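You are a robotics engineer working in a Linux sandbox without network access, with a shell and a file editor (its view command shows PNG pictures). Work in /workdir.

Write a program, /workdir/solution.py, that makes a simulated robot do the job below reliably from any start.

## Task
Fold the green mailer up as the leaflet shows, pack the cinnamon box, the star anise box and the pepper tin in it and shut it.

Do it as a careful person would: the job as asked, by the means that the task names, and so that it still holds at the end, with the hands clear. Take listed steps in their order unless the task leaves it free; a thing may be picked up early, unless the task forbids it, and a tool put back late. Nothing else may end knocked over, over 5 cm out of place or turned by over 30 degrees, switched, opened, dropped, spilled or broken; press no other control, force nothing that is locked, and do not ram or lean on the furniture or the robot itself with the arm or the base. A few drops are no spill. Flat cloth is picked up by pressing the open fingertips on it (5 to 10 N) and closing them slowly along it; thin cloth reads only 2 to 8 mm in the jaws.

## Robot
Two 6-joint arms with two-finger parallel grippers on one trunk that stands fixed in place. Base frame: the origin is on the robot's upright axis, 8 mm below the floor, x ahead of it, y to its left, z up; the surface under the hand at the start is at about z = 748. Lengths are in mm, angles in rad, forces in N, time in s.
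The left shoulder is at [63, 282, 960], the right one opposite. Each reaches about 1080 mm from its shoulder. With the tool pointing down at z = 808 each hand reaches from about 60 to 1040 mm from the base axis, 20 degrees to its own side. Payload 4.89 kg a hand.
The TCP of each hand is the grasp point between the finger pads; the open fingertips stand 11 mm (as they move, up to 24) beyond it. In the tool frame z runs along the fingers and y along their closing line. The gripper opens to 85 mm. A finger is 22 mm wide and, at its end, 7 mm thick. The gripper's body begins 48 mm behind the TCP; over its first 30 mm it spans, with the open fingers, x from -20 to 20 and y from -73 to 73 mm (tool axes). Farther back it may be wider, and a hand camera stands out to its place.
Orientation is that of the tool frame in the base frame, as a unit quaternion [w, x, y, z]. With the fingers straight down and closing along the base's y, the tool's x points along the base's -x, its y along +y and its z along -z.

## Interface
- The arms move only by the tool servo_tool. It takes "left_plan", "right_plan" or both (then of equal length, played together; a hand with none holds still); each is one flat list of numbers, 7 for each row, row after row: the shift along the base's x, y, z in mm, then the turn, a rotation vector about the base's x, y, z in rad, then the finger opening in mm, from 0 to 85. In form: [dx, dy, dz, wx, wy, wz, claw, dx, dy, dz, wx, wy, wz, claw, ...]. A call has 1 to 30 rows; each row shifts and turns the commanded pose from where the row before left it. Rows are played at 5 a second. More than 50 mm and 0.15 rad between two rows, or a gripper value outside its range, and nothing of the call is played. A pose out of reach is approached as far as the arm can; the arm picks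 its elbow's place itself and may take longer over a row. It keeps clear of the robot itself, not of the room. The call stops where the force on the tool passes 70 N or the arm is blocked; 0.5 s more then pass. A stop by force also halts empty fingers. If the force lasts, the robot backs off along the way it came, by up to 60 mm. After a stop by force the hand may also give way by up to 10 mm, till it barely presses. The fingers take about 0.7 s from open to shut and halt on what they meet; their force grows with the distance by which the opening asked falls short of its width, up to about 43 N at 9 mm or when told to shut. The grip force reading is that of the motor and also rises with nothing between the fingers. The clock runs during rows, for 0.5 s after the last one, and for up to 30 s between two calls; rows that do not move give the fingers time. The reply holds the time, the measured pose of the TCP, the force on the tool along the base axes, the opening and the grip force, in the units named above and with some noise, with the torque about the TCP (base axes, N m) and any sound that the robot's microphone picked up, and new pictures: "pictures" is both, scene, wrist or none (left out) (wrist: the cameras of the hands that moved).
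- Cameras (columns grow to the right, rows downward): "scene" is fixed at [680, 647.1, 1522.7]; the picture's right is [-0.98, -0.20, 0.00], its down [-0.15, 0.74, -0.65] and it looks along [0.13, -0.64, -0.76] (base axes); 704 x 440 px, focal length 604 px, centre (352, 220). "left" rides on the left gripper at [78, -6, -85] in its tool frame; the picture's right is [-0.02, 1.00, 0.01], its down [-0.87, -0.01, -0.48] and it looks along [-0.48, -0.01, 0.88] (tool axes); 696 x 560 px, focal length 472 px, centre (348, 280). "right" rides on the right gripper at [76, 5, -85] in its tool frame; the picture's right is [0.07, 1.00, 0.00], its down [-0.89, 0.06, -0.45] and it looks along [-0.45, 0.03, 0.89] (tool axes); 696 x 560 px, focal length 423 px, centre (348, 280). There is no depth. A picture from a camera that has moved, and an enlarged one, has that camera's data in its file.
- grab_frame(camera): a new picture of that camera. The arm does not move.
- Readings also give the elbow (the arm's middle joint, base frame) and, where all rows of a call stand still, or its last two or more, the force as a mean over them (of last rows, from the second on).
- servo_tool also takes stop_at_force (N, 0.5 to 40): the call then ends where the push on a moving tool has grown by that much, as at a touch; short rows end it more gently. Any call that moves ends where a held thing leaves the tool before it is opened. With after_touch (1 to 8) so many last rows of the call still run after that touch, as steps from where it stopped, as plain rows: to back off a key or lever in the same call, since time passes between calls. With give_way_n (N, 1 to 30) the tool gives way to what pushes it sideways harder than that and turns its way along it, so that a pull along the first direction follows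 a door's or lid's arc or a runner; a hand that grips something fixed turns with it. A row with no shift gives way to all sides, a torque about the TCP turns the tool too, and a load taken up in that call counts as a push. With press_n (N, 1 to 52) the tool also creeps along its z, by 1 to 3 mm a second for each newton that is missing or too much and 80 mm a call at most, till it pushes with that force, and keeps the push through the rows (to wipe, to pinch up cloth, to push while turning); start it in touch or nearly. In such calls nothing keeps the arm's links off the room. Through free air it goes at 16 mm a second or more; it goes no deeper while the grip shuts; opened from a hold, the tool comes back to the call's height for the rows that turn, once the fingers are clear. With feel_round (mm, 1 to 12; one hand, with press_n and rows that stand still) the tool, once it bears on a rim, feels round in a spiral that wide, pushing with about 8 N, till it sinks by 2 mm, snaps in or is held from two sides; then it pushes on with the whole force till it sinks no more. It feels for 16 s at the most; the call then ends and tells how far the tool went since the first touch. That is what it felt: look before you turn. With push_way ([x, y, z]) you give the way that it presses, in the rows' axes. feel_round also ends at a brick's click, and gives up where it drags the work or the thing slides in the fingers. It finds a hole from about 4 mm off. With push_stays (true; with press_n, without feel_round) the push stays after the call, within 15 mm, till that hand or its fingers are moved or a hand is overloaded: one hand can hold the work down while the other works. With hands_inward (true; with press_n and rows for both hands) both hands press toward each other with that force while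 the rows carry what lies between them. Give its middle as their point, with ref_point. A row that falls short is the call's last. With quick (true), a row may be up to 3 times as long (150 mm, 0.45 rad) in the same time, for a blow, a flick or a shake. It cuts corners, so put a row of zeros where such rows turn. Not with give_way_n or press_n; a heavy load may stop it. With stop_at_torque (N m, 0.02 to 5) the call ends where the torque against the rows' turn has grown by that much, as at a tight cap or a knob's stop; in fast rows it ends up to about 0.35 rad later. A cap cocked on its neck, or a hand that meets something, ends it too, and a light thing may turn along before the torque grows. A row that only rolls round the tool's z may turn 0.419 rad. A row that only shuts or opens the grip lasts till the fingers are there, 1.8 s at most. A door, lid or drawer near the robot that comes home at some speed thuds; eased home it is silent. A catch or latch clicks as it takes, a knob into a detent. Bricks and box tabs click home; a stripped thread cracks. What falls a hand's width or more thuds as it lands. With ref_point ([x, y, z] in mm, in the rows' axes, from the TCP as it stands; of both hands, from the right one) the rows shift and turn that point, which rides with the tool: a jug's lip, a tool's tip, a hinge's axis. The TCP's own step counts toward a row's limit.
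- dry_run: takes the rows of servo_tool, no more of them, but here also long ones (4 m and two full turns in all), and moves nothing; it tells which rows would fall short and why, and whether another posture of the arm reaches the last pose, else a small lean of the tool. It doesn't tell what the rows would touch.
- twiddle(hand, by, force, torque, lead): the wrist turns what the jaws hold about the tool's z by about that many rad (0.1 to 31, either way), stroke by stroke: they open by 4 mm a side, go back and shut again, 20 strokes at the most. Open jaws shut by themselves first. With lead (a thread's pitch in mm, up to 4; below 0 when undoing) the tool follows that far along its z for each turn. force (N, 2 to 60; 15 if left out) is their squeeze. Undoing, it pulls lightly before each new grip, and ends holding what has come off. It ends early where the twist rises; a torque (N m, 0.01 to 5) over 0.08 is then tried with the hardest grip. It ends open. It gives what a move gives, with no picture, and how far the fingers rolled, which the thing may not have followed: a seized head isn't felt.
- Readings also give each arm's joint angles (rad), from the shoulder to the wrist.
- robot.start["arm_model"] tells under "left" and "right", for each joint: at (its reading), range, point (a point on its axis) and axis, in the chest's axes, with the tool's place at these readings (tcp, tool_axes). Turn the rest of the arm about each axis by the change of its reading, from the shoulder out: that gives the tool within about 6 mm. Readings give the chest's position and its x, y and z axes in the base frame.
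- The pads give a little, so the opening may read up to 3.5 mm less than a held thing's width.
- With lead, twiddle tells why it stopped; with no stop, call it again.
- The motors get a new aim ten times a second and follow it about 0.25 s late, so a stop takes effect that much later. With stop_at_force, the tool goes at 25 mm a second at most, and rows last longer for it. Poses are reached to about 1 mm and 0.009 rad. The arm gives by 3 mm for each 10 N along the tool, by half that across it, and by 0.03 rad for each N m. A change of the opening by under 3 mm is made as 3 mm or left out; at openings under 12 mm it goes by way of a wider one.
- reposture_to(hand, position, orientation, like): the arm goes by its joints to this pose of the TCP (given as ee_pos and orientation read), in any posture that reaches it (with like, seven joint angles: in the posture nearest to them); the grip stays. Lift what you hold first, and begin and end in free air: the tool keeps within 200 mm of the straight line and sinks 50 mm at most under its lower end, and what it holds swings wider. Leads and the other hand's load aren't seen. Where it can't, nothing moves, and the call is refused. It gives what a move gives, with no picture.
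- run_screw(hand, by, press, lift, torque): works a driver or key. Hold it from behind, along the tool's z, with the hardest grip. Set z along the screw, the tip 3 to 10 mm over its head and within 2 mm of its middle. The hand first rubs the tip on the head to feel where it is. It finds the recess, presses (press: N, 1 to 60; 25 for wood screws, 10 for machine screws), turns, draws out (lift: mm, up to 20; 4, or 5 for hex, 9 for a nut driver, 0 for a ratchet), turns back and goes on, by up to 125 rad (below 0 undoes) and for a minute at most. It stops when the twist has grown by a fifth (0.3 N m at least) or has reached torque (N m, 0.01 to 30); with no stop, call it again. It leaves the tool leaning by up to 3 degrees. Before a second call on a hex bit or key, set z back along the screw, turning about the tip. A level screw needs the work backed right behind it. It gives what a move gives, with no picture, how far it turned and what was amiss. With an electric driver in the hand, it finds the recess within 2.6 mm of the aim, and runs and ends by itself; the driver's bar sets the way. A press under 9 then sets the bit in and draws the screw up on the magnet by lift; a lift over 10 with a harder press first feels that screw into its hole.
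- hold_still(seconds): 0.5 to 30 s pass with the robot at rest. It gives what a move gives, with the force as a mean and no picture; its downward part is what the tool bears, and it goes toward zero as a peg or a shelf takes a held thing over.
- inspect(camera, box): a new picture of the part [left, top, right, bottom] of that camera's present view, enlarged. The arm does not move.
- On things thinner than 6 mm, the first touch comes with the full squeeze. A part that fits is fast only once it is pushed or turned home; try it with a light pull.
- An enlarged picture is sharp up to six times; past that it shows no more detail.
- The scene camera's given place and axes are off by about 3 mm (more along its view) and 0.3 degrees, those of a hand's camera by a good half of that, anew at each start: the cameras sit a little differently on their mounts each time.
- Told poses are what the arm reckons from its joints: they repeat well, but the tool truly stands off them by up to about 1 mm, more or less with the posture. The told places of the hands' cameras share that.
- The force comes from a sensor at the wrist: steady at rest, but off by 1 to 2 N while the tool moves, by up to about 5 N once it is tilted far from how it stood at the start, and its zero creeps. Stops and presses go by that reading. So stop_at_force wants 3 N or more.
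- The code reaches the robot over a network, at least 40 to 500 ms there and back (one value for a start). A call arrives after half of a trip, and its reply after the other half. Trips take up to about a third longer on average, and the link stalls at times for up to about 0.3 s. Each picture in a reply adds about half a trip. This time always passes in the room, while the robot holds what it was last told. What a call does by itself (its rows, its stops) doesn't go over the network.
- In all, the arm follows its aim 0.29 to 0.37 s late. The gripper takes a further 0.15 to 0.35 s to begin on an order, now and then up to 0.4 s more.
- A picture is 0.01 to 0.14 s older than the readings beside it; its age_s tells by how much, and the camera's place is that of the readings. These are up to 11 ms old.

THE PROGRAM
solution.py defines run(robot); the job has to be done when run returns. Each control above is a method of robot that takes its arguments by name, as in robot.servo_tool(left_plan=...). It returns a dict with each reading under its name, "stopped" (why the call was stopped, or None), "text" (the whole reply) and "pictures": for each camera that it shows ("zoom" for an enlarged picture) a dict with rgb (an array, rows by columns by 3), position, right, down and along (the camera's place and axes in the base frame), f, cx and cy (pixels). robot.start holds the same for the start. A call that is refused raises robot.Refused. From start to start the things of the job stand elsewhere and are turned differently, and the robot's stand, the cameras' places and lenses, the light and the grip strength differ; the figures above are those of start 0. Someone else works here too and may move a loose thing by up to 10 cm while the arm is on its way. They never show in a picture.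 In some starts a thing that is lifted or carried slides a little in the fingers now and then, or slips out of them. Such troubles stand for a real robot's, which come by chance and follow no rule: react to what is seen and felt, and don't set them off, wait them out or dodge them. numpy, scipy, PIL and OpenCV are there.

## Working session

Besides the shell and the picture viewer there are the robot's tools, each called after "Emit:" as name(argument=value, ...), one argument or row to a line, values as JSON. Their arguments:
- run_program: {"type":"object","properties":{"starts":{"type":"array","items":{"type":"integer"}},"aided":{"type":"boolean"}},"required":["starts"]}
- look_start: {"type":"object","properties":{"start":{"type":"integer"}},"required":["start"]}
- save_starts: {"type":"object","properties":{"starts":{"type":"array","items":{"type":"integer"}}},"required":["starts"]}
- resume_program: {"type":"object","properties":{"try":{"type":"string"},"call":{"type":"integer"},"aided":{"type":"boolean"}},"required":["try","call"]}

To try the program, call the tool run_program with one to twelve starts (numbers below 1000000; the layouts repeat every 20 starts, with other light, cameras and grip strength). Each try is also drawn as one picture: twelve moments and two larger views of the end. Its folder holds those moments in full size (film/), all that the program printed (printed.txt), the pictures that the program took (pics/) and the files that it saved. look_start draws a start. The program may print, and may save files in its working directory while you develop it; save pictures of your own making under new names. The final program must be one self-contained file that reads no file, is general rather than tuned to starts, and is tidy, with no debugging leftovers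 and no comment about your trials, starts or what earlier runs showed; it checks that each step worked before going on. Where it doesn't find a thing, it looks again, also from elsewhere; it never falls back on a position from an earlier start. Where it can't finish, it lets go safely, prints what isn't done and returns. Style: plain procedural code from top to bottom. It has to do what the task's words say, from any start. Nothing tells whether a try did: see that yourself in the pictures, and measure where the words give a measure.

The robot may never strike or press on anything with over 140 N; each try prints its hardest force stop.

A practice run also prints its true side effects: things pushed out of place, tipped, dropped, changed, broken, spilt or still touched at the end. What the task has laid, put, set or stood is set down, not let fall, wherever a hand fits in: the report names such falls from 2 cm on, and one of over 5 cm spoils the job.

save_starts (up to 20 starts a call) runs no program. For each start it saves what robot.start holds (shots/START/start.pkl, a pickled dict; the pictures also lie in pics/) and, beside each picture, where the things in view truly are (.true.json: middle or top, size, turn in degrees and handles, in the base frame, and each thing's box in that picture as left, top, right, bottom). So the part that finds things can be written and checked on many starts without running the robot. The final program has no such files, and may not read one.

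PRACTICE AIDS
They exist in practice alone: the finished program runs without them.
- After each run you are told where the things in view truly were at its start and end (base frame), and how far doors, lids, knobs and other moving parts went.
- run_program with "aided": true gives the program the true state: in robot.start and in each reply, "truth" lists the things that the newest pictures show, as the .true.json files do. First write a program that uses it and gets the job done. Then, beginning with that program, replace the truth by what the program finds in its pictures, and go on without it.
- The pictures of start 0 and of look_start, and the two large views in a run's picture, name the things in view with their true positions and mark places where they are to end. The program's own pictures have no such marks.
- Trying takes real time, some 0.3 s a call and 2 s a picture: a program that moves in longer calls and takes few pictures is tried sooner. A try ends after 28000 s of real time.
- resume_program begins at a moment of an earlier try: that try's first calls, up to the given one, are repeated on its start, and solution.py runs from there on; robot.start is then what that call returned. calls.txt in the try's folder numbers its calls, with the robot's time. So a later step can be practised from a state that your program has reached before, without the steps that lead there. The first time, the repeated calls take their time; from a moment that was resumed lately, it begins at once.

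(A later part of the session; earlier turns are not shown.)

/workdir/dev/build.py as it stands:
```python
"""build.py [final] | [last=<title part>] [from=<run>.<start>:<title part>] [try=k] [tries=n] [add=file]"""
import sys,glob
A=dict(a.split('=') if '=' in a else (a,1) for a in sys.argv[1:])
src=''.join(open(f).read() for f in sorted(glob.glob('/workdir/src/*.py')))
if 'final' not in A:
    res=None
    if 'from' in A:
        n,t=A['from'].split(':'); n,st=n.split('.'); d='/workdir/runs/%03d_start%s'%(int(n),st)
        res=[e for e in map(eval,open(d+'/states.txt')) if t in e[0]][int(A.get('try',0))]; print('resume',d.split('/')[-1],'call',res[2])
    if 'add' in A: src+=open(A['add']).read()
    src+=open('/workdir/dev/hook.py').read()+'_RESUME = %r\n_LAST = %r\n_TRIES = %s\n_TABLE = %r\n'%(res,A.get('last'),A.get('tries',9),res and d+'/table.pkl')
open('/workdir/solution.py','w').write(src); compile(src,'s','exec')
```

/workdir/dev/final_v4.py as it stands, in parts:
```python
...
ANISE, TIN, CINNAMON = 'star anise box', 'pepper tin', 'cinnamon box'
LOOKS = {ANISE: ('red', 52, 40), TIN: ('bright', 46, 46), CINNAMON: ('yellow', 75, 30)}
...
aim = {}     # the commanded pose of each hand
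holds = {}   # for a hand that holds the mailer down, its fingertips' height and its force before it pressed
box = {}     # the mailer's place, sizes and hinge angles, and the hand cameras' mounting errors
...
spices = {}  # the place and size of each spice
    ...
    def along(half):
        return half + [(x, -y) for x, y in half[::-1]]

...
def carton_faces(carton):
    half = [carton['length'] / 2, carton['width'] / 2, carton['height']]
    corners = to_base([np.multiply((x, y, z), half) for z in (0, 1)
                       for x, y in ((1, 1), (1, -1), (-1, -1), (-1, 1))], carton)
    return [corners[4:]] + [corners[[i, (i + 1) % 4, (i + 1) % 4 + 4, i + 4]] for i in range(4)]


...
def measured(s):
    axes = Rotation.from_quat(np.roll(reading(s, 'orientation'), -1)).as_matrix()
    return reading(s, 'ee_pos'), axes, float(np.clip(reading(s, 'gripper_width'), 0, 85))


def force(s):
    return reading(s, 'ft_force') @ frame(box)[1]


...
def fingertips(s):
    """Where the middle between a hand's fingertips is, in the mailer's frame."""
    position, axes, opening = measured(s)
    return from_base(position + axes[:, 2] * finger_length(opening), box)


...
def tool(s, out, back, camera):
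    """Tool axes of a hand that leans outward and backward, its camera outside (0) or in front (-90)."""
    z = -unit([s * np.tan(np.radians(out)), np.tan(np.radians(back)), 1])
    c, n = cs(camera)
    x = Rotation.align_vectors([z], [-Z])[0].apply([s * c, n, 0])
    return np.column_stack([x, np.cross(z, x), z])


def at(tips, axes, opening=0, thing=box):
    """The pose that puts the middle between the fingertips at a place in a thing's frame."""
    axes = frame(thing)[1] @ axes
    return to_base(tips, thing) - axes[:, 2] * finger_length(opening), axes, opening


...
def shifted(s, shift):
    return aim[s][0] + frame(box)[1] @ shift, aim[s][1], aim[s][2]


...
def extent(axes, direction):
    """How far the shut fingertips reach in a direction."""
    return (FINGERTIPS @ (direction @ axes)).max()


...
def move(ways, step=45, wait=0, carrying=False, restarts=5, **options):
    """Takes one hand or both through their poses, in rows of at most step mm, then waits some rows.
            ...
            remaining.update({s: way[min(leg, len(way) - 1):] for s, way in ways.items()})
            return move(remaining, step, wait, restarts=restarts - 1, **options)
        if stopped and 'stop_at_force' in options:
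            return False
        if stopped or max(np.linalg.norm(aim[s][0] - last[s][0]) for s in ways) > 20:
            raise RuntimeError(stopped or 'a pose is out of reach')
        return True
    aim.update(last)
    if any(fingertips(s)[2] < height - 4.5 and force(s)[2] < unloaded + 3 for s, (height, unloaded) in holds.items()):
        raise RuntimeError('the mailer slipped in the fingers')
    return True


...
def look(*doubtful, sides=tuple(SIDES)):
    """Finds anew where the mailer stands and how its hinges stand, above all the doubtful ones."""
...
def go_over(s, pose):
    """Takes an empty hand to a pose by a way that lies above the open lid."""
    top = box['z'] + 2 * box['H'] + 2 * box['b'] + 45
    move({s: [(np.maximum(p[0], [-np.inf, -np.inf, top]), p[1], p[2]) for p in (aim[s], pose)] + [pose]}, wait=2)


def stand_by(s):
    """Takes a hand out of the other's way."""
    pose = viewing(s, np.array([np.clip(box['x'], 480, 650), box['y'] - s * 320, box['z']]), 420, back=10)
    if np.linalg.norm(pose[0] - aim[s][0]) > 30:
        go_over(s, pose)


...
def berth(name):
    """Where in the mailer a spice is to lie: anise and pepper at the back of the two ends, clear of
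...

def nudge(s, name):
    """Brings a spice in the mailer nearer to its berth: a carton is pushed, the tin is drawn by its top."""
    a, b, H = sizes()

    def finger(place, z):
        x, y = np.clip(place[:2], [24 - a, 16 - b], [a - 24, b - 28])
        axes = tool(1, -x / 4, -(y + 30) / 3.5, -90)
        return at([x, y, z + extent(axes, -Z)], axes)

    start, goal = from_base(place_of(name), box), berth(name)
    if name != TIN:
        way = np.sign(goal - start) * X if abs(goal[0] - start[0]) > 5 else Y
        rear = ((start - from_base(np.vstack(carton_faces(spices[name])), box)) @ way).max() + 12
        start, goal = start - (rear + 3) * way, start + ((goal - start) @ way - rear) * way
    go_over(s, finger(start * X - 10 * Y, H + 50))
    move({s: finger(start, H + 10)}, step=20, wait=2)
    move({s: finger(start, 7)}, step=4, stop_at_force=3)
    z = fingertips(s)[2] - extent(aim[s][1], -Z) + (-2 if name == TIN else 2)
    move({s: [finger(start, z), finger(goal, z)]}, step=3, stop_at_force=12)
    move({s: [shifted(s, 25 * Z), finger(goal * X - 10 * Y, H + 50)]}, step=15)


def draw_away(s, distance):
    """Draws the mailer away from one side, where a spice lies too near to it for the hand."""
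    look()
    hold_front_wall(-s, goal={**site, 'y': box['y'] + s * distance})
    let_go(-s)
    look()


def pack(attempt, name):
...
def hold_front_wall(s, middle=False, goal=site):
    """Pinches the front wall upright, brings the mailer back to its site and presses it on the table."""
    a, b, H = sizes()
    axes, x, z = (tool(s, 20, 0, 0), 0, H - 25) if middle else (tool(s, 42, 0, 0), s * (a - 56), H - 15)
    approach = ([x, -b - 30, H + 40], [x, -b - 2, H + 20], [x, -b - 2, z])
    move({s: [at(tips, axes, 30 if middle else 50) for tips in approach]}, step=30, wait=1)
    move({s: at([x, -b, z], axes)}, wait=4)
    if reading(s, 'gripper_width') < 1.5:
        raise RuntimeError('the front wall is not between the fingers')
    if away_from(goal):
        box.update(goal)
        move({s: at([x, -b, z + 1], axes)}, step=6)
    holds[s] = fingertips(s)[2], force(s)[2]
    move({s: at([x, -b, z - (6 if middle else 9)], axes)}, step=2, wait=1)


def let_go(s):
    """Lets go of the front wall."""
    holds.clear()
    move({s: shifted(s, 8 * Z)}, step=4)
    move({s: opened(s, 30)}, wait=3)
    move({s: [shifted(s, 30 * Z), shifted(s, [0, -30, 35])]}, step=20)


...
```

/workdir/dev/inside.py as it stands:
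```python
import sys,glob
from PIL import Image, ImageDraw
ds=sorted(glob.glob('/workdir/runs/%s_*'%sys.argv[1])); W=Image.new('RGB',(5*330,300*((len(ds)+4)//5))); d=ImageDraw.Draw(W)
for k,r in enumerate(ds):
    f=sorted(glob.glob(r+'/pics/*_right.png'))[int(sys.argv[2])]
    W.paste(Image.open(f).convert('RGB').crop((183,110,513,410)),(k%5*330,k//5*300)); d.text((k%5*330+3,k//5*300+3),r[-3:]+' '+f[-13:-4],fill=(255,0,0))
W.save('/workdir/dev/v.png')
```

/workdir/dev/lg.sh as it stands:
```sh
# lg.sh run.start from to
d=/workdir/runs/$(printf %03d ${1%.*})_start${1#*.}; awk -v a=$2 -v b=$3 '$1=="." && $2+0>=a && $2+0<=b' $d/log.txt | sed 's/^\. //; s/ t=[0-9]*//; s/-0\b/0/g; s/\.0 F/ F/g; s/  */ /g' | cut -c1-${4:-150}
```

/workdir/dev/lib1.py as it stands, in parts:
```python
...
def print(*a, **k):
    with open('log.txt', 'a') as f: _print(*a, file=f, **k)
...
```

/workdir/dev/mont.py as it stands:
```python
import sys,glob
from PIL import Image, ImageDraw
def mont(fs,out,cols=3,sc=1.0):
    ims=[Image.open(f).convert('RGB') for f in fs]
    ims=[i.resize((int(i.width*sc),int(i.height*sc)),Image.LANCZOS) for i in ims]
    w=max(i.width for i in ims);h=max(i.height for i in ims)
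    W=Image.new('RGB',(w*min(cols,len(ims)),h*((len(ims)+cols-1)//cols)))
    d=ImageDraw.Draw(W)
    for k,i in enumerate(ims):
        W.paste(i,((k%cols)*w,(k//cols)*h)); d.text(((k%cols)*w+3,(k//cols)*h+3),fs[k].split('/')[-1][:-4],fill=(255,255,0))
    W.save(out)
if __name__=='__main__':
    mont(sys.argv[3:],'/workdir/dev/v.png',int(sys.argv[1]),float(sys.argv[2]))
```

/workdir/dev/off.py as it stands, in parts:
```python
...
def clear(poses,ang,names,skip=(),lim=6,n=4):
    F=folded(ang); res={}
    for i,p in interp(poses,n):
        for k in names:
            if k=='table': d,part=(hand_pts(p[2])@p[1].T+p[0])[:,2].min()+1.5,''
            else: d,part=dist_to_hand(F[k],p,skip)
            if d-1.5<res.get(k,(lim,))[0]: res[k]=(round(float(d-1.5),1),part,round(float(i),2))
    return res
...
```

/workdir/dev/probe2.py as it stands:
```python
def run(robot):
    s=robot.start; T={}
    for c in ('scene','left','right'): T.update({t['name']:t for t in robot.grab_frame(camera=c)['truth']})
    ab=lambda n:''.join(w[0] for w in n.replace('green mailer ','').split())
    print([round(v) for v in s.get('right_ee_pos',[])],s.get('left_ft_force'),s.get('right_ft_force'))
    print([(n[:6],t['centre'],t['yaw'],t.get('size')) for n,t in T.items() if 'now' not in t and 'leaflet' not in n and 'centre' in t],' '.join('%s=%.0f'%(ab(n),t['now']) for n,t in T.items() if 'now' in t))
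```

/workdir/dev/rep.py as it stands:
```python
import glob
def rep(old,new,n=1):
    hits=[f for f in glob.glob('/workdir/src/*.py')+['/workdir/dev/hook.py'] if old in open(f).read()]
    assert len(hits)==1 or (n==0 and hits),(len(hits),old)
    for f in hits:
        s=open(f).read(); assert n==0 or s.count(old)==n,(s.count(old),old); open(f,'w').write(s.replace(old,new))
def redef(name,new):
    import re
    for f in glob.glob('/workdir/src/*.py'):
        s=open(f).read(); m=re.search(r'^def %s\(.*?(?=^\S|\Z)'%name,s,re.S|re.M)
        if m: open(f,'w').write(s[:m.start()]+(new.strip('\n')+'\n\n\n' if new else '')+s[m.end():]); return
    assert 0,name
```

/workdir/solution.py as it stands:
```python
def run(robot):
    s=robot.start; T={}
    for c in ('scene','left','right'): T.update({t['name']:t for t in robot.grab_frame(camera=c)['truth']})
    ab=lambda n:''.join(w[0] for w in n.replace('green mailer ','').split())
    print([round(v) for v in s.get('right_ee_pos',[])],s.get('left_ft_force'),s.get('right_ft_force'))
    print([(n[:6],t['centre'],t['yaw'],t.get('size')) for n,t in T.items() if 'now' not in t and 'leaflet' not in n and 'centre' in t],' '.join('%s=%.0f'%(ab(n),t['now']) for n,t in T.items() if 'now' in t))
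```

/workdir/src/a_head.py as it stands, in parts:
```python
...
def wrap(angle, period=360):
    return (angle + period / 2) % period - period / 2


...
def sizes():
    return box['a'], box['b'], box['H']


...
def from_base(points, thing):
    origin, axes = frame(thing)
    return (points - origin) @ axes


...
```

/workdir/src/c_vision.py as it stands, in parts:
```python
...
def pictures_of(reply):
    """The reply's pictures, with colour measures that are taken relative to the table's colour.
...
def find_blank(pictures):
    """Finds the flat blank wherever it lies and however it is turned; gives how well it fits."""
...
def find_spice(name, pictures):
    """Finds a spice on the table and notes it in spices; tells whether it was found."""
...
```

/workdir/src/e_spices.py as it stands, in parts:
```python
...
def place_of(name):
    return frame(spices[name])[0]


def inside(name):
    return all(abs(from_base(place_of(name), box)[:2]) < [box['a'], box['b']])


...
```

```bash
cd /workdir && python3 dev/build.py final && cat > dev/lies.py <<'E'
"""where the spices lie in the open mailer, from a run's own pictures"""
import sys,glob,json,numpy as np
from PIL import Image
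sys.path.insert(0,'/workdir/dev'); import final_v4 as S
def load(f):
    j=json.load(open(f[:-3]+'json')); j={k:(np.array(v,float) if isinstance(v,list) else v) for k,v in j.items() if k in('position','right','down','along','f','cx','cy')}
    j['rgb']=np.array(Image.open(f).convert('RGB')); return S.pictures_of({'pictures':{f.split('_')[-1][:-4]:j}})
r=sys.argv[1]; fs=sorted(glob.glob(r+'/pics/*.png')); fs=[f for f in fs if 'scene' not in f]
P=sum([load(f) for f in fs[2:8]],[]); S.find_blank(P[:2]); S.fit(S.box,P,{**S.BLANK,'z':10}); S.box['z']=float(sys.argv[5])-1.5; S.fit(S.box,P,S.BLANK)
print(np.round(S.sizes(),1)); S.box.update(x=float(sys.argv[2]),y=float(sys.argv[3]),yaw=float(sys.argv[4]))
for f in fs:
    n=int(f.split('/')[-1][:3])
    if int(sys.argv[6])<=n<=int(sys.argv[7]):
        p=load(f); o=[]
        for name in S.LOOKS:
            if S.find_spice(name,p) and S.inside(name):
                sp=S.spices[name]; c=S.from_base(np.vstack(sp['faces'](sp)),S.box)
                o.append('%s c%s x%.0f..%.0f yaw%.0f w%.0f'%(name[:4],np.round(S.from_base(S.place_of(name),S.box)[:2]),c[:,0].min(),c[:,0].max(),S.wrap(sp['yaw']-S.box['yaw']-90,180),sp['width']))
        print(f.split('/')[-1],*o)
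E
python3 dev/lies.py runs/084_start263 466 -17 -89 746 375 515
```

```text
[85.8 52.2 60.7]
380_right.png star c[53. 22.] x34..73 yaw-1 w38
387_right.png star c[53. 22.] x34..73 yaw-1 w38
394_right.png star c[53. 22.] x34..73 yaw-1 w38
402_right.png star c[53. 22.] x34..73 yaw-1 w38
405_right.png
406_left.png star c[58. 24.] x39..77 yaw-0 w38
409_right.png
411_right.png
418_right.png
419_left.png star c[58. 24.] x39..77 yaw-0 w38
422_right.png star c[51. 23.] x34..68 yaw-1 w33
425_right.png
437_left.png star c[56. 22.] x38..75 yaw-1 w36 pepp c[-39.  28.] x-62..-17 yaw-1 w45
440_right.png pepp c[-42.  29.] x-64..-20 yaw-1 w44
441_left.png star c[59. 24.] x40..78 yaw-1 w38 pepp c[-37.  28.] x-59..-15 yaw-1 w44
444_left.png
446_left.png
459_right.png star c[54. 22.] x36..73 yaw-1 w36 pepp c[-40.  28.] x-63..-18 yaw-1 w45 cinn c[2. 7.] x-13..18 yaw-1 w30
462_right.png pepp c[-43.  28.] x-65..-21 yaw-1 w44 cinn c[-1.  9.] x-15..14 yaw0 w29
463_left.png star c[59. 24.] x40..78 yaw-1 w38 pepp c[-38.  29.] x-61..-16 yaw-1 w45 cinn c[8. 9.] x-10..25 yaw-4 w29
477_right.png pepp c[-43.  27.] x-65..-21 yaw-1 w44 cinn c[-1.  9.] x-16..14 yaw1 w29
478_left.png star c[58. 24.] x39..77 yaw-0 w38 pepp c[-38.  28.] x-60..-16 yaw-1 w44 cinn c[6. 9.] x-9..22 yaw-2 w28
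495_right.png pepp c[-44.  28.] x-67..-22 yaw-1 w45 cinn c[-1.  9.] x-16..14 yaw1 w29
496_left.png star c[58. 24.] x39..77 yaw0 w38 pepp c[-38.  29.] x-60..-15 yaw-1 w46 cinn c[6. 9.] x-10..22 yaw-2 w29
509_right.png pepp c[-44.  29.] x-67..-21 yaw-1 w46 cinn c[-1. 10.] x-16..14 yaw1 w29
510_left.png star c[58. 25.] x38..77 yaw0 w38 cinn c[ 6. 10.] x-12..24 yaw-4 w30
513_right.png pepp c[-44.  29.] x-67..-21 yaw-1 w46 cinn c[-1. 10.] x-16..15 yaw1 w29
514_left.png star c[58. 25.] x39..77 yaw0 w38 cinn c[ 7. 10.] x-10..23 yaw-2 w29
```

```bash
cd /workdir; sed -n '312,345p' runs/084_start263/calls.txt | awk '{printf "%s:%s:%s ",$1,$2,substr($4,1,4)}'; echo; grep -h "^pack star" runs/*/log.txt | sed 's/.*lies//' | awk '{printf "%d ", $1-$9}'; echo; grep -h "^pack pepp" runs/*/log.txt | sed 's/.*lies//' | awk '{printf "%d ", $1-$9}'; ls runs/084_start263/pics | grep png | tail -38 | head -10 | tr '\n' ' '; cp dev/probe2.py solution.py; sed -i "s/t\['yaw'\],t.get('size'))/t['yaw'],t['tilt'],t.get('size'))/" solution.py
```

```text
312:727.5:grab 313:727.8:grab 314:731.2:serv 315:734.6:serv 316:734.7:grab 317:737.5:serv 318:737.6:grab 319:740.4:serv 320:742.8:serv 321:744.7:serv 322:749.7:serv 323:752.1:serv 324:753.5:serv 325:756.3:serv 326:757.9:serv 327:759.7:serv 328:762.3:serv 329:766.1:serv 330:769.0:serv 331:769.2:grab 332:772.1:serv 333:773.9:serv 334:777.5:serv 335:778.7:serv 336:780.9:serv 337:783.6:serv 338:783.8:grab 339:786.7:serv 340:788.5:serv 341:792.1:serv 342:793.3:serv 343:795.4:serv 344:798.2:serv 345:798.4:grab 
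0 2 1 -1 2 1 0 0 0 1 1 -1 0 -1 0 0 1 1 2 0 2 -1 -3 -16 -1 1 1 -2 -1 1 2 0 
-2 1 2 -2 1 3 1 0 1 1 1 -1 1 2 2 4 5 3 -1 1 0 2 -3 -89 -1 2 -1 -1 0 -2 1 0 0 0 360_right.png 361_left.png 364_left.png 366_left.png 380_right.png 387_right.png 394_right.png 402_right.png 405_right.png 406_left.png 
```

Emit:
resume_program(
  try="084_start263",
  call=325,
  aided=true,
)

```text
start 263: the program ran to its end; ended at 757 s after 3 calls; force stops 0; side effects: star anise box is still touched; picture: runs/086_start263/film.png
truly, at the start (base frame, mm): green mailer middle [510.0, -5.0, 746.0], turned -113.0 degrees; cinnamon box middle [361.0, 278.0, 754.0], turned 50.0 degrees; green mailer inside top [513.0, -7.0, 748.0], turned -113.0 degrees; star anise box middle [406.0, 156.0, 754.0], turned 127.0 degrees; pepper tin middle [594.0, -270.0, 754.0], turned -101.0 degrees; green mailer right lid wing middle [622.0, -159.0, 746.0], turned to 0.0 degrees (shut 90.0, open 0.0); green mailer right back ear middle [543.0, -133.0, 746.0], turned to 0.0 degrees (shut 90.0, open 0.0); green mailer lid middle [660.0, -70.0, 746.0], turned to -0.0 degrees (shut 90.0, open 0.0); green mailer tuck flap middle [731.0, -101.0, 746.0], turned to -0.0 degrees (shut 90.0, open 0.0); green mailer back wall middle [586.0, -38.0, 746.0], turned to -0.0 degrees (shut 90.0, open 0.0); green mailer right outer wall middle [464.0, -112.0, 746.0], turned to -0.0 degrees (shut 90.0, open 0.0); green mailer right wall top middle [450.0, -143.0, 746.0], turned to -0.0 degrees (shut 90.0, open 0.0); green mailer right inner wall middle [437.0, -173.0, 746.0], turned to -0.0 degrees (shut 90.0, open 0.0); green mailer left inner wall middle [582.0, 163.0, 746.0], turned to -0.0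 degrees (shut 90.0, open 0.0); green mailer left lid wing middle [699.0, 19.0, 746.0], turned to 0.0 degrees (shut 90.0, open 0.0); mailer leaflet middle [888.0, -37.0, 878.0], turned -91.0 degrees
truly, at the end (base frame, mm): green mailer middle [468.0, -18.0, 746.0], turned -90.0 degrees; cinnamon box middle [469.0, 317.0, 754.0], turned -180.0 degrees; green mailer inside top [472.0, -18.0, 748.0], turned -90.0 degrees; pepper tin middle [628.0, -294.0, 754.0], turned -100.0 degrees; green mailer right inner wall middle [468.0, -97.0, 777.0], turned to 84.6 degrees (shut 90.0, open 0.0); green mailer back wall middle [521.0, -18.0, 777.0], turned to 89.4 degrees (shut 90.0, open 0.0); green mailer right outer wall middle [468.0, -104.0, 777.0], turned to 89.6 degrees (shut 90.0, open 0.0); green mailer right wall top middle [468.0, -100.0, 807.0], turned to 94.7 degrees (shut 90.0, open 0.0); green mailer front wall middle [416.0, -18.0, 777.0], turned to 90.0 degrees (shut 90.0, open 0.0); green mailer lid middle [522.0, -18.0, 858.0], turned to 0.0 degrees (shut 90.0, open 0.0); green mailer right lid wing middle [521.0, -115.0, 859.0], turned to 1.2 degrees (shut 90.0, open 0.0); green mailer left inner wall middle [468.0, 60.0, 777.0], turned to 85.2 degrees (shut 90.0, open 0.0); green mailer left lid wing middle [522.0, 78.0, 859.0], turned to 0.5 degrees (shut 90.0, open 0.0); green mailer tuck flap middle [522.0, -18.0, 936.0], turned to -0.0 degrees (shut 90.0, open 0.0); mailer leaflet middle [888.0, -37.0, 878.0], turned -91.0 degrees
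truly, parts that move: green mailer right lid wing turns from 90 (shut) to 0 (open) degrees: 0 at the start, 0 to 8 on the way, 1.2 at the end; green mailer right back ear turns from 90 (shut) to 0 (open) degrees: 0 at the start, -44.4 to 171.8 on the way, 89.5 at the end; green mailer lid turns from 90 (shut) to 0 (open) degrees: -0 at the start, -0 to 6.1 on the way, 0 at the end; green mailer tuck flap turns from 90 (shut) to 0 (open) degrees: -0 at the start, -0 to -0 on the way, -0 at the end; green mailer back wall turns from 90 (shut) to 0 (open) degrees: -0 at the start, -0 to 152.2 on the way, 89.4 at the end; green mailer right outer wall turns from 90 (shut) to 0 (open) degrees: -0 at the start, -0.1 to 90.6 on the way, 89.6 at the end; green mailer right wall top turns from 90 (shut) to 0 (open) degrees: -0 at the start, -0.1 to 98.5 on the way, 94.7 at the end; green mailer right inner wall turns from 90 (shut) to 0 (open) degrees: -0 at the start, -0.1 to 109.2 on the way, 84.6 at the end
[400, -337, 1042] [0.7, -1.3, 2.9] [-1.3, 0.6, 0.8]
[('green ', [468.0, -18.0, 746.0], -90.0, 0, [170.0, 104.0, 3.0]), ('cinnam', [469.0, 317.0, 754.0], -180.0, 0, [71.0, 29.0, 18.0]), ('pepper', [628.0, -294.0, 754.0], -100.0, 0, [45.0, 45.0, 19.0])] bw=89 rbe=90 row=90 rwt=95 fw=90 l=0 rlw=1 liw=85 lbe=90 lwt=94 low=90 llw=0 riw=85 tf=-0
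```

```bash
cd /workdir; python3 dev/build.py final; ls runs/086_start263/pics | grep png | tail -3; f=$(ls runs/086_start263/pics/*_left.png | tail -1); python3 dev/mont.py 3 0.6 runs/084_start263/pics/366_left.png $f runs/084_start263/pics/380_right.png
```

```text
375_scene.png
376_left.png
377_right.png
```

View /workdir/dev/v.png

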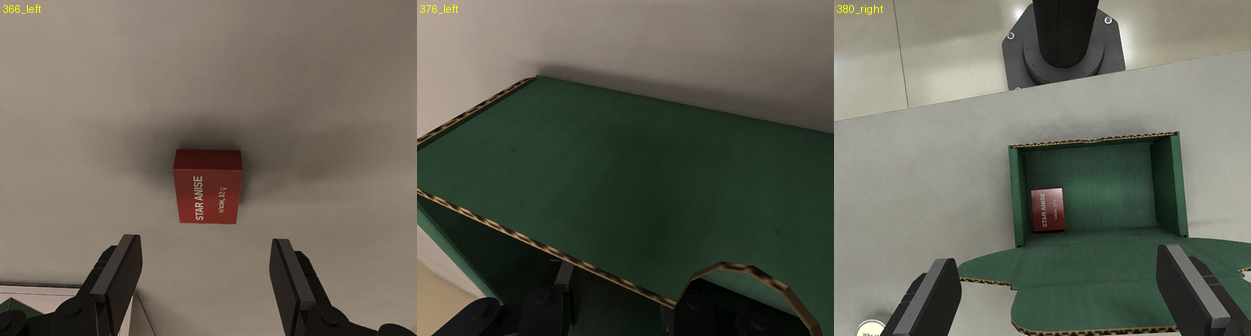

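```bash
cd /workdir && python3 - <<'E'
import sys; sys.path.insert(0,'dev')
from rep import *
redef('nudge','''
def nudge(s, name):
    """Brings a spice in the mailer nearer to its berth. A carton is pushed where a finger fits behind it.
    Else it is drawn by its top, like the tin, but with the mailer held so that it doesn't come along."""
    a, b, H = sizes()

    def finger(place, z):
        x, y = np.clip(place[:2], [24 - a, 16 - b], [a - 24, b - 28])
        axes = tool(1, -x / 4, -(y + 30) / 3.5, -90)
        return at([x, y, z + extent(axes, -Z)], axes)

    start, goal, height = from_base(place_of(name), box), berth(name), -2
    if name != TIN:
        way = np.sign(goal - start) * X if abs(goal[0] - start[0]) > 5 else Y
        rear = ((start - from_base(np.vstack(carton_faces(spices[name])), box)) @ way).max() + 12
        if abs(start - rear * way)[0] < a - 21:
            start, goal, height = start - (rear + 3) * way, start + ((goal - start) @ way - rear) * way, 2
        else:
            look()
            hold_front_wall(-s, goal=box)
    go_over(s, finger(start * X - 10 * Y, H + 50))
    move({s: finger(start, H + 10)}, step=20, wait=2)
    move({s: finger(start, 7)}, step=4, stop_at_force=3)
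    z = fingertips(s)[2] - extent(aim[s][1], -Z) + height
    move({s: [finger(start, z), finger(goal, z)]}, step=3, stop_at_force=12)
    move({s: [shifted(s, 25 * Z), finger(goal * X - 10 * Y, H + 50)]}, step=15)
    if holds:
        stand_by(s)
        let_go(-s)
''')
import os,numpy as np
os.makedirs('runs/000_start263',exist_ok=True)
import final_v4 as S
b={h:0.0 for h in S.HINGES}; b.update({k:0.0 for k in S.MOUNTING})
for h in S.HINGES:
    if h not in('lid','tuck flap') and 'wing' not in h: b[h]=90.0
b.update(x=468.,y=-18.,z=744.5,yaw=-90.,a=85.6,b=52.2,H=60.7,thickness=3,colour='green')
def sp(n,x,y,l,w): return dict(x=x,y=y,z=744.5,yaw=0.,length=l,width=w,height=18.,thickness=0,colour=S.LOOKS[n][0])
spc={S.ANISE:sp(S.ANISE,490.,-61.,50.,38.),S.TIN:sp(S.TIN,628.,-294.,46.,45.),S.CINNAMON:sp(S.CINNAMON,469.,317.,71.,29.)}
open('runs/000_start263/states.txt','w').write(repr(('pack the star anise box',0,329,b,spc,dict(x=468.,y=-18.,z=744.5,yaw=-90.)))+'\n')
E
python3 dev/build.py "from=0.263:pack the star" "last=pack the star"
```

```text
resume 000_start263 call 329
```

Emit:
resume_program(
  try="084_start263",
  call=329,
  aided=true,
)

```text
start 263: the program ran to its end; ended at 814 s after 25 calls; force stops 0; side effects: none; picture: runs/087_start263/film.png
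truly, at the start (base frame, mm): green mailer middle [510.0, -5.0, 746.0], turned -113.0 degrees; cinnamon box middle [361.0, 278.0, 754.0], turned 50.0 degrees; green mailer inside top [513.0, -7.0, 748.0], turned -113.0 degrees; star anise box middle [406.0, 156.0, 754.0], turned 127.0 degrees; pepper tin middle [594.0, -270.0, 754.0], turned -101.0 degrees; green mailer right lid wing middle [622.0, -159.0, 746.0], turned to 0.0 degrees (shut 90.0, open 0.0); green mailer right back ear middle [543.0, -133.0, 746.0], turned to 0.0 degrees (shut 90.0, open 0.0); green mailer lid middle [660.0, -70.0, 746.0], turned to -0.0 degrees (shut 90.0, open 0.0); green mailer tuck flap middle [731.0, -101.0, 746.0], turned to -0.0 degrees (shut 90.0, open 0.0); green mailer back wall middle [586.0, -38.0, 746.0], turned to -0.0 degrees (shut 90.0, open 0.0); green mailer right outer wall middle [464.0, -112.0, 746.0], turned to -0.0 degrees (shut 90.0, open 0.0); green mailer right wall top middle [450.0, -143.0, 746.0], turned to -0.0 degrees (shut 90.0, open 0.0); green mailer right inner wall middle [437.0, -173.0, 746.0], turned to -0.0 degrees (shut 90.0, open 0.0); green mailer left inner wall middle [582.0, 163.0, 746.0], turned to -0.0 degrees (shut 90.0, open 0.0); green mailer left lid wing middle [699.0, 19.0, 746.0], turned to 0.0 degrees (shut 90.0, open 0.0); mailer leaflet middle [888.0, -37.0, 878.0], turned -91.0 degrees
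truly, at the end (base frame, mm): green mailer middle [468.0, -18.0, 746.0], turned -90.0 degrees; cinnamon box middle [469.0, 317.0, 754.0], turned -180.0 degrees; green mailer inside top [472.0, -18.0, 748.0], turned -90.0 degrees; star anise box middle [487.0, -64.0, 757.0], turned -180.0 degrees; pepper tin middle [628.0, -294.0, 754.0], turned -100.0 degrees; green mailer right lid wing middle [521.0, -114.0, 859.0], turned to 1.2 degrees (shut 90.0, open 0.0); green mailer left lid wing middle [521.0, 79.0, 859.0], turned to 0.5 degrees (shut 90.0, open 0.0); green mailer tuck flap middle [522.0, -18.0, 936.0], turned to -0.0 degrees (shut 90.0, open 0.0); green mailer right wall top middle [468.0, -100.0, 807.0], turned to 93.8 degrees (shut 90.0, open 0.0); green mailer left wall top middle [468.0, 64.0, 807.0], turned to 94.1 degrees (shut 90.0, open 0.0); green mailer lid middle [521.0, -18.0, 858.0], turned to -0.2 degrees (shut 90.0, open 0.0); green mailer right outer wall middle [468.0, -103.0, 777.0], turned to 89.6 degrees (shut 90.0, open 0.0); green mailer left outer wall middle [468.0, 68.0, 777.0], turned to 89.6 degrees (shut 90.0, open 0.0); green mailer right inner wall middle [468.0, -96.0, 777.0], turned to 85.6 degrees (shut 90.0, open 0.0); green mailer left inner wall middle [468.0, 61.0, 777.0], turned to 85.2 degrees (shut 90.0, open 0.0); green mailer right back ear middle [498.0, -100.0, 776.0], turned to 89.5 degrees (shut 90.0, open 0.0)
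truly, parts that move: green mailer right lid wing turns from 90 (shut) to 0 (open) degrees: 0 at the start, 0 to 1.2 on the way, 1.2 at the end; green mailer right back ear turns from 90 (shut) to 0 (open) degrees: 0 at the start, 0 to 89.5 on the way, 89.5 at the end; green mailer lid turns from 90 (shut) to 0 (open) degrees: -0 at the start, -0.2 to -0 on the way, -0.2 at the end; green mailer tuck flap turns from 90 (shut) to 0 (open) degrees: -0 at the start, -0 to -0 on the way, -0 at the end; green mailer back wall turns from 90 (shut) to 0 (open) degrees: -0 at the start, -0 to 89.5 on the way, 89.5 at the end; green mailer right outer wall turns from 90 (shut) to 0 (open) degrees: -0 at the start, -0 to 89.6 on the way, 89.6 at the end; green mailer right wall top turns from 90 (shut) to 0 (open) degrees: -0 at the start, -0 to 94.7 on the way, 93.8 at the end; green mailer right inner wall turns from 90 (shut) to 0 (open) degrees: -0 at the start, -0 to 85.6 on the way, 85.6 at the end
```

```bash
cd /workdir; sh dev/lg.sh 87.263 336 356 120; grep -v '^\. [0-9]' runs/087_start263/log.txt | cut -c1-140
```

```text
336 hold_front_wall:5 L[-30 -54 45] w50.5 F[0 2 1] lbe=90 box 2 -1 0
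337 hold_front_wall:6 L[-30 -52 45] w2.7 F[1 1 1] box 2 0 0
338 hold_front_wall:13 L[-30 -51 45] w3 F[-1 -2 23] box 2 0 0
339 go_over:3 R[49 -10 114] w0 F[-2 0 1] L[-30 -51 44] w3 F[0 -1 22] box 2 0 0
340 nudge:20 R[50 21 75] w0 F[-1 0 1] L[-30 -51 44] w3 F[0 -1 22] rbe=90 box 2 0 0
341 nudge:21 R[49 21 24] w0 F[-1 1 2] box 2 0 0
342 nudge:23 R[43 20 23] w0 F[2 1 6] box 2 0 0
343 nudge:24 R[43 -10 113] w0 F[-1 0 0] box 2 0 0
344 go_over:3 R[320 -69 288] w84.7 F[-1 0 0] box 2 0 0
345 let_go:3 L[-30 -52 52] w2.7 F[1 2 0] box 2 0 0
346 let_go:4 L[-30 -52 53] w30 F[1 2 1] box 2 -1 0
347 let_go:5 L[-30 -81 88] w30 F[1 2 1] box 2 -1 0
348 go_over:3 L[-319 -70 287] w85 F[-1 0 -1] box 2 -1 0
349 go_over:3 R[53 20 229] w84.7 F[0 -1 1] box 2 -1 0
351 look:2 R[53 20 229] w84.7 F[0 -1 1] L[-319 -71 287] w85 F[0 -1 0] box 2 -1 0
352 look:6 R[165 -64 266] w84.7 F[0 0 0] L[-164 -65 265] w85 F[0 0 0] box 2 -1 0
. ! 341 nudge stopped in row 15 (right hand): the force on the tool changed by as much as was asked; the commanded pose now 
. held 341 star 489 -71 757 > 488 -64 756 rel 4 -3 36 tilt 0
  MOVED 344 star 488 -64 757 > 488 -64 764 rel -34 71 101 tilt 0
  MOVED 345 star 488 -64 764 > 487 -64 757 rel -30 70 107 tilt 0
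pack star @329 bw=89 fw=90 liw=85 lwt=94 riw=85 row=90 rwt=95 lfe=90 low=90 lbe=90 rbe=90 | err 3 -0 -0  lies 46 19 11 yaw 0 tilt 0 aim 42 2
end t=813
```

```bash
cd /workdir && grep -H "^  MOVED" runs/0[4-8]*/log.txt | awk '{d=$11-$7; if ((d>3||d<-3)) print substr($1,6,12),$3,$4,$5,$6,$7,">",$9,$10,$11,$NF}' | tail -22; ls runs/087_start263/film | tr '\n' ' '; tail -12 runs/087_start263/calls.txt | tr '\n' ';'
```

```text
073_start229 563 pepp 394 -106 772 > 393 -186 813 0
073_start229 564 cinn 368 -239 813 > 369 -239 742 0
073_start229 564 star 377 -287 812 > 378 -287 741 0
073_start229 564 pepp 393 -186 813 > 394 -186 742 0
073_start229 566 cinn 370 -240 743 > 379 -240 736 9
073_start229 566 star 378 -287 743 > 388 -288 738 9
073_start229 570 cinn 379 -240 736 > 309 -218 5 90
073_start229 570 star 388 -288 738 > 293 -276 15 146
073_start229 570 pepp 404 -187 740 > 347 -189 -1 180
074_start229 532 pepp 567 128 742 > 566 127 747 1
074_start229 533 pepp 566 127 747 > 566 127 742 0
074_start229 535 cinn 570 67 742 > 580 86 769 59
074_start229 535 star 586 25 742 > 584 45 759 59
074_start229 535 pepp 566 127 742 > 589 147 757 59
074_start229 549 cinn 579 -99 771 > 612 -43 794 44
074_start229 549 star 581 -140 760 > 633 -72 770 44
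074_start229 549 pepp 585 -38 757 > 601 15 813 44
074_start229 551 cinn 612 -43 794 > 582 -26 742 0
074_start229 551 star 633 -72 770 > 606 -53 742 0
074_start229 551 pepp 600 15 813 > 580 15 742 0
087_start263 344 star 488 -64 757 > 488 -64 764 0
087_start263 345 star 488 -64 764 > 487 -64 757 0
00_754s.png 01_754s.png 02_754s.png 03_794s.png 04_794s.png 05_794s.png 06_794s.png 07_794s.png 08_794s.png 09_814s.png 10_814s.png 11_814s.png 343 793.5 s servo_tool;344 796.9 s servo_tool;345 798.3 s servo_tool;346 800.3 s servo_tool;347 801.8 s servo_tool;348 806.6 s servo_tool;349 809.6 s servo_tool;350 809.7 s grab_frame;351 810.9 s servo_tool;352 813.4 s servo_tool;353 813.6 s grab_frame;354 813.9 s grab_frame;
```

```bash
cd /workdir && python3 - <<'E'
import sys; sys.path.insert(0,'dev')
from rep import *
rep("holds = {}   # for a hand that holds the mailer down, its fingertips' height and its force before it pressed",
    "holds = {}   # for a hand that holds the mailer down, its height and its force before it pressed")
rep("""    if any(fingertips(s)[2] < height - 4.5 and force(s)[2] < unloaded + 3 for s, (height, unloaded) in holds.items()):
        raise RuntimeError('the mailer slipped in the fingers')
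""","""    for s, (height, unloaded) in holds.items():
        if measured(s)[0][2] < height - 4.5 and force(s)[2] < unloaded + 3:
            raise RuntimeError('the mailer slipped in the fingers')
""")
rep("    holds[s] = fingertips(s)[2], force(s)[2]\n","    holds[s] = measured(s)[0][2], force(s)[2]\n")
rep('''    """Lets go of the front wall."""
    holds.clear()
    move({s: shifted(s, 8 * Z)}, step=4)
''','''    """Takes the pressure off the front wall and lets go of it."""
    height, _ = holds.pop(s)
    move({s: shifted(s, (height - 1 - aim[s][0][2]) * Z)}, step=4)
''')
E
python3 dev/build.py final && cp solution.py dev/final_v5.py && awk 'length>120' solution.py | wc -l; diff dev/final_v4.py solution.py | grep -c '^[<>]'
```

```text
0
31
```

Emit:
run_program(
  starts=[270,271,272,273,274,275,276,277,278,279],
)

```text
start 270: the program ran to its end; ended at 966 s after 442 calls; force stops 0; side effects: none; picture: runs/088_start270/film.png
truly, at the start (base frame, mm): green mailer middle [795.0, 31.0, 732.0], turned -70.0 degrees; cinnamon box middle [718.0, 309.0, 741.0], turned 61.0 degrees; green mailer inside top [799.0, 32.0, 734.0], turned -70.0 degrees; star anise box middle [828.0, 237.0, 739.0], turned 37.0 degrees; pepper tin middle [752.0, -267.0, 741.0], turned 130.0 degrees; green mailer right front ear middle [761.0, -93.0, 732.0], turned to -0.0 degrees (shut 90.0, open 0.0); green mailer front wall middle [724.0, 5.0, 732.0], turned to 0.0 degrees (shut 90.0, open 0.0); green mailer left inner wall middle [736.0, 192.0, 732.0], turned to -0.0 degrees (shut 90.0, open 0.0); green mailer left front ear middle [689.0, 103.0, 732.0], turned to -0.0 degrees (shut 90.0, open 0.0); green mailer left wall top middle [746.0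, 165.0, 732.0], turned to -0.0 degrees (shut 90.0, open 0.0); green mailer left outer wall middle [757.0, 137.0, 732.0], turned to -0.0 degrees (shut 90.0, open 0.0); green mailer right outer wall middle [834.0, -75.0, 732.0], turned to -0.0 degrees (shut 90.0, open 0.0); green mailer right wall top middle [844.0, -104.0, 732.0], turned to -0.0 degrees (shut 90.0, open 0.0); green mailer right inner wall middle [854.0, -131.0, 732.0], turned to -0.0 degrees (shut 90.0, open 0.0)
truly, at the end (base frame, mm): green mailer middle [745.0, 17.0, 732.0], turned -92.0 degrees; green mailer right wall top middle [742.0, -66.0, 786.0], turned to 91.8 degrees (shut 90.0, open 0.0); green mailer left wall top middle [748.0, 100.0, 786.0], turned to 91.7 degrees (shut 90.0, open 0.0); green mailer right outer wall middle [742.0, -70.0, 759.0], turned to 89.5 degrees (shut 90.0, open 0.0); green mailer right lid wing middle [744.0, -58.0, 765.0], turned to 92.2 degrees (shut 90.0, open 0.0); green mailer left lid wing middle [748.0, 91.0, 765.0], turned to 91.5 degrees (shut 90.0, open 0.0); green mailer right inner wall middle [743.0, -63.0, 760.0], turned to 87.4 degrees (shut 90.0, open 0.0); green mailer left outer wall middle [748.0, 103.0, 759.0], turned to 89.5 degrees (shut 90.0, open 0.0); green mailer left inner wall middle [747.0, 96.0, 760.0], turned to 87.5 degrees (shut 90.0, open 0.0); green mailer front wall middle [695.0, 18.0, 759.0], turned to 89.4 degrees (shut 90.0, open 0.0); green mailer tuck flap middle [698.0, 18.0, 759.0], turned to 88.6 degrees (shut 90.0, open 0.0); green mailer lid middle [746.0, 17.0, 784.0], turned to 90.9 degrees (shut 90.0, open 0.0); green mailer back wall middle [794.0, 15.0, 759.0], turned to 91.0 degrees (shut 90.0, open 0.0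)
truly, parts that move: green mailer right front ear turns from 90 (shut) to 0 (open) degrees: -0 at the start, -7.6 to 172 on the way, 89.4 at the end; green mailer front wall turns from 90 (shut) to 0 (open) degrees: 0 at the start, 0 to 140.1 on the way, 89.4 at the end; green mailer left inner wall turns from 90 (shut) to 0 (open) degrees: -0 at the start, -0 to 99.6 on the way, 87.5 at the end; green mailer left front ear turns from 90 (shut) to 0 (open) degrees: -0 at the start, -7.6 to 172 on the way, 89.4 at the end; green mailer left wall top turns from 90 (shut) to 0 (open) degrees: -0 at the start, -0.5 to 98.2 on the way, 91.7 at the end; green mailer left outer wall turns from 90 (shut) to 0 (open) degrees: -0 at the start, -0.1 to 91.2 on the way, 89.5 at the end; green mailer right outer wall turns from 90 (shut) to 0 (open) degrees: -0 at the start, -0.1 to 90.4 on the way, 89.5 at the end; green mailer right wall top turns from 90 (shut) to 0 (open) degrees: -0 at the start, -0 to 98.3 on the way, 91.8 at the end

start 271: the program ran to its end; ended at 1077 s after 455 calls; force stops 0; side effects: none; picture: runs/088_start271/film.png
truly, at the start (base frame, mm): green mailer middle [440.0, -52.0, 732.0], turned -59.0 degrees; cinnamon box middle [357.0, 254.0, 739.0], turned -132.0 degrees; green mailer inside top [444.0, -49.0, 734.0], turned -59.0 degrees; star anise box middle [428.0, 377.0, 739.0], turned 49.0 degrees; pepper tin middle [329.0, -224.0, 739.0], turned -160.0 degrees; green mailer right inner wall middle [532.0, -203.0, 732.0], turned to -0.0 degrees (shut 90.0, open 0.0); green mailer right wall top middle [517.0, -178.0, 732.0], turned to -0.0 degrees (shut 90.0, open 0.0); green mailer right outer wall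 middle [501.0, -153.0, 732.0], turned to -0.0 degrees (shut 90.0, open 0.0); green mailer right back ear middle [566.0, -105.0, 732.0], turned to 0.0 degrees (shut 90.0, open 0.0); green mailer right front ear middle [429.0, -188.0, 732.0], turned to -0.0 degrees (shut 90.0, open 0.0); green mailer right lid wing middle [630.0, -53.0, 732.0], turned to 0.0 degrees (shut 90.0, open 0.0); green mailer back wall middle [510.0, -9.0, 732.0], turned to -0.0 degrees (shut 90.0, open 0.0); green mailer front wall middle [370.0, -94.0, 732.0], turned to 0.0 degrees (shut 90.0, open 0.0); green mailer lid middle [578.0, 32.0, 732.0], turned to -0.0 degrees (shut 90.0, open 0.0); mailer leaflet middle [822.0, 28.0, 863.0], turned -95.0 degrees; green mailer tuck flap middle [644.0, 71.0, 732.0], turned to -0.0 degrees (shut 90.0, open 0.0)
truly, at the end (base frame, mm): green mailer right wall top middle [467.0, -108.0, 785.0], turned to 92.9 degrees (shut 90.0, open 0.0); green mailer left wall top middle [465.0, 68.0, 785.0], turned to 92.8 degrees (shut 90.0, open 0.0); green mailer right lid wing middle [468.0, -99.0, 764.0], turned to 92.7 degrees (shut 90.0, open 0.0); green mailer right outer wall middle [467.0, -111.0, 759.0], turned to 89.5 degrees (shut 90.0, open 0.0); green mailer right inner wall middle [467.0, -104.0, 759.0], turned to 86.3 degrees (shut 90.0, open 0.0); green mailer left lid wing middle [466.0, 59.0, 764.0], turned to 92.5 degrees (shut 90.0, open 0.0); green mailer left outer wall middle [465.0, 71.0, 759.0], turned to 89.5 degrees (shut 90.0, open 0.0); green mailer left inner wall middle [465.0, 64.0, 759.0], turned to 86.4 degrees (shut 90.0, open 0.0); green mailer lid middle [467.0, -20.0, 784.0], turned to 91.1 degrees (shut 90.0, open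 0.0); green mailer front wall middle [411.0, -21.0, 759.0], turned to 89.4 degrees (shut 90.0, open 0.0); green mailer tuck flap middle [414.0, -21.0, 758.0], turned to 88.4 degrees (shut 90.0, open 0.0); green mailer back wall middle [520.0, -19.0, 759.0], turned to 91.1 degrees (shut 90.0, open 0.0)
truly, parts that move: green mailer right inner wall turns from 90 (shut) to 0 (open) degrees: -0 at the start, -0 to 99.9 on the way, 86.3 at the end; green mailer right wall top turns from 90 (shut) to 0 (open) degrees: -0 at the start, -0 to 98.6 on the way, 92.9 at the end; green mailer right outer wall turns from 90 (shut) to 0 (open) degrees: -0 at the start, -0.1 to 91 on the way, 89.5 at the end; green mailer right back ear turns from 90 (shut) to 0 (open) degrees: 0 at the start, -44 to 172 on the way, 89.5 at the end; green mailer right front ear turns from 90 (shut) to 0 (open) degrees: -0 at the start, -10.6 to 172 on the way, 89.5 at the end; green mailer right lid wing turns from 90 (shut) to 0 (open) degrees: 0 at the start, -0.5 to 172 on the way, 92.7 at the end; green mailer back wall turns from 90 (shut) to 0 (open) degrees: -0 at the start, -0 to 152 on the way, 91.1 at the end; green mailer front wall turns from 90 (shut) to 0 (open) degrees: 0 at the start, 0 to 141.4 on the way, 89.4 at the end

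start 272: the program ran to its end; ended at 1059 s after 444 calls; force stops 0; side effects: none; picture: runs/088_start272/film.png
truly, at the start (base frame, mm): green mailer middle [597.0, -12.0, 735.0], turned -131.0 degrees; cinnamon box middle [779.0, 248.0, 742.0], turned 108.0 degrees; green mailer inside top [601.0, -15.0, 737.0], turned -131.0 degrees; star anise box middle [678.0, 238.0, 743.0], turned 147.0 degrees; pepper tin middle [512.0, -266.0, 744.0], turned -155.0 degrees; green mailer right back ear middle [587.0, -147.0, 735.0], turned to 0.0 degrees (shut 90.0, open 0.0); green mailer right wall top middle [499.0, -125.0, 735.0], turned to -0.0 degrees (shut 90.0, open 0.0); green mailer right outer wall middle [520.0, -101.0, 735.0], turned to -0.0 degrees (shut 90.0, open 0.0); green mailer right inner wall middle [478.0, -149.0, 735.0], turned to -0.0 degrees (shut 90.0, open 0.0); green mailer right lid wing middle [656.0, -194.0, 735.0], turned to 0.0 degrees (shut 90.0, open 0.0); green mailer left front ear middle [608.0, 123.0, 735.0], turned to -0.0 degrees (shut 90.0, open 0.0); green mailer right front ear middle [465.0, -41.0, 735.0], turned to -0.0 degrees (shut 90.0, open 0.0); green mailer back wall middle [660.0, -66.0, 735.0], turned to -0.0 degrees (shut 90.0, open 0.0); green mailer left inner wall middle [717.0, 125.0, 735.0], turned to -0.0 degrees (shut 90.0, open 0.0); green mailer left wall top middle [696.0, 101.0, 735.0], turned to -0.0 degrees (shut 90.0, open 0.0); green mailer lid middle [720.0, -119.0, 735.0], turned to -0.0 degrees (shut 90.0, open 0.0)
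truly, at the end (base frame, mm): green mailer middle [563.0, -17.0, 735.0], turned -86.0 degrees; green mailer left wall top middle [558.0, 69.0, 793.0], turned to 91.9 degrees (shut 90.0, open 0.0); green mailer right wall top middle [568.0, -102.0, 793.0], turned to 91.9 degrees (shut 90.0, open 0.0); green mailer left lid wing middle [559.0, 60.0, 770.0], turned to 92.8 degrees (shut 90.0, open 0.0); green mailer left outer wall middle [558.0, 73.0, 764.0], turned to 89.5 degrees (shut 90.0, open 0.0); green mailer right lid wing middle [569.0, -93.0, 770.0], turned to 92.5 degrees (shut 90.0, open 0.0); green mailer right outer wall middle [569.0, -106.0, 764.0], turned to 89.5 degrees (shut 90.0, open 0.0); green mailer left inner wall middle [558.0, 66.0, 765.0], turned to 87.4 degrees (shut 90.0, open 0.0); green mailer right inner wall middle [568.0, -99.0, 765.0], turned to 87.4 degrees (shut 90.0, open 0.0); green mailer lid middle [564.0, -16.0, 791.0], turned to 91.0 degrees (shut 90.0, open 0.0); green mailer front wall middle [510.0, -20.0, 764.0], turned to 89.4 degrees (shut 90.0, open 0.0); green mailer tuck flap middle [512.0, -20.0, 764.0], turned to 88.5 degrees (shut 90.0, open 0.0); green mailer back wall middle [616.0, -13.0, 764.0], turned to 91.0 degrees (shut 90.0, open 0.0)
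truly, parts that move: green mailer right back ear turns from 90 (shut) to 0 (open) degrees: 0 at the start, -44.8 to 172 on the way, 89.5 at the end; green mailer right wall top turns from 90 (shut) to 0 (open) degrees: -0 at the start, -0 to 99.2 on the way, 91.9 at the end; green mailer right outer wall turns from 90 (shut) to 0 (open) degrees: -0 at the start, -0.1 to 90.9 on the way, 89.5 at the end; green mailer right inner wall turns from 90 (shut) to 0 (open) degrees: -0 at the start, -0 to 97.6 on the way, 87.4 at the end; green mailer right lid wing turns from 90 (shut) to 0 (open) degrees: 0 at the start, 0 to 172 on the way, 92.5 at the end; green mailer left front ear turns from 90 (shut) to 0 (open) degrees: -0 at the start, -11.2 to 171.5 on the way, 89.5 at the end; green mailer right front ear turns from 90 (shut) to 0 (open) degrees: -0 at the start, -11.2 to 172 on the way, 89.5 at the end; green mailer back wall turns from 90 (shut) to 0 (open) degrees: -0 at the start, -0 to 152.3 on the way, 91 at the end

start 273: the program ran to its end; ended at 1177 s after 482 calls; force stops 1, the hardest at 70 N; side effects: none; picture: runs/088_start273/film.png
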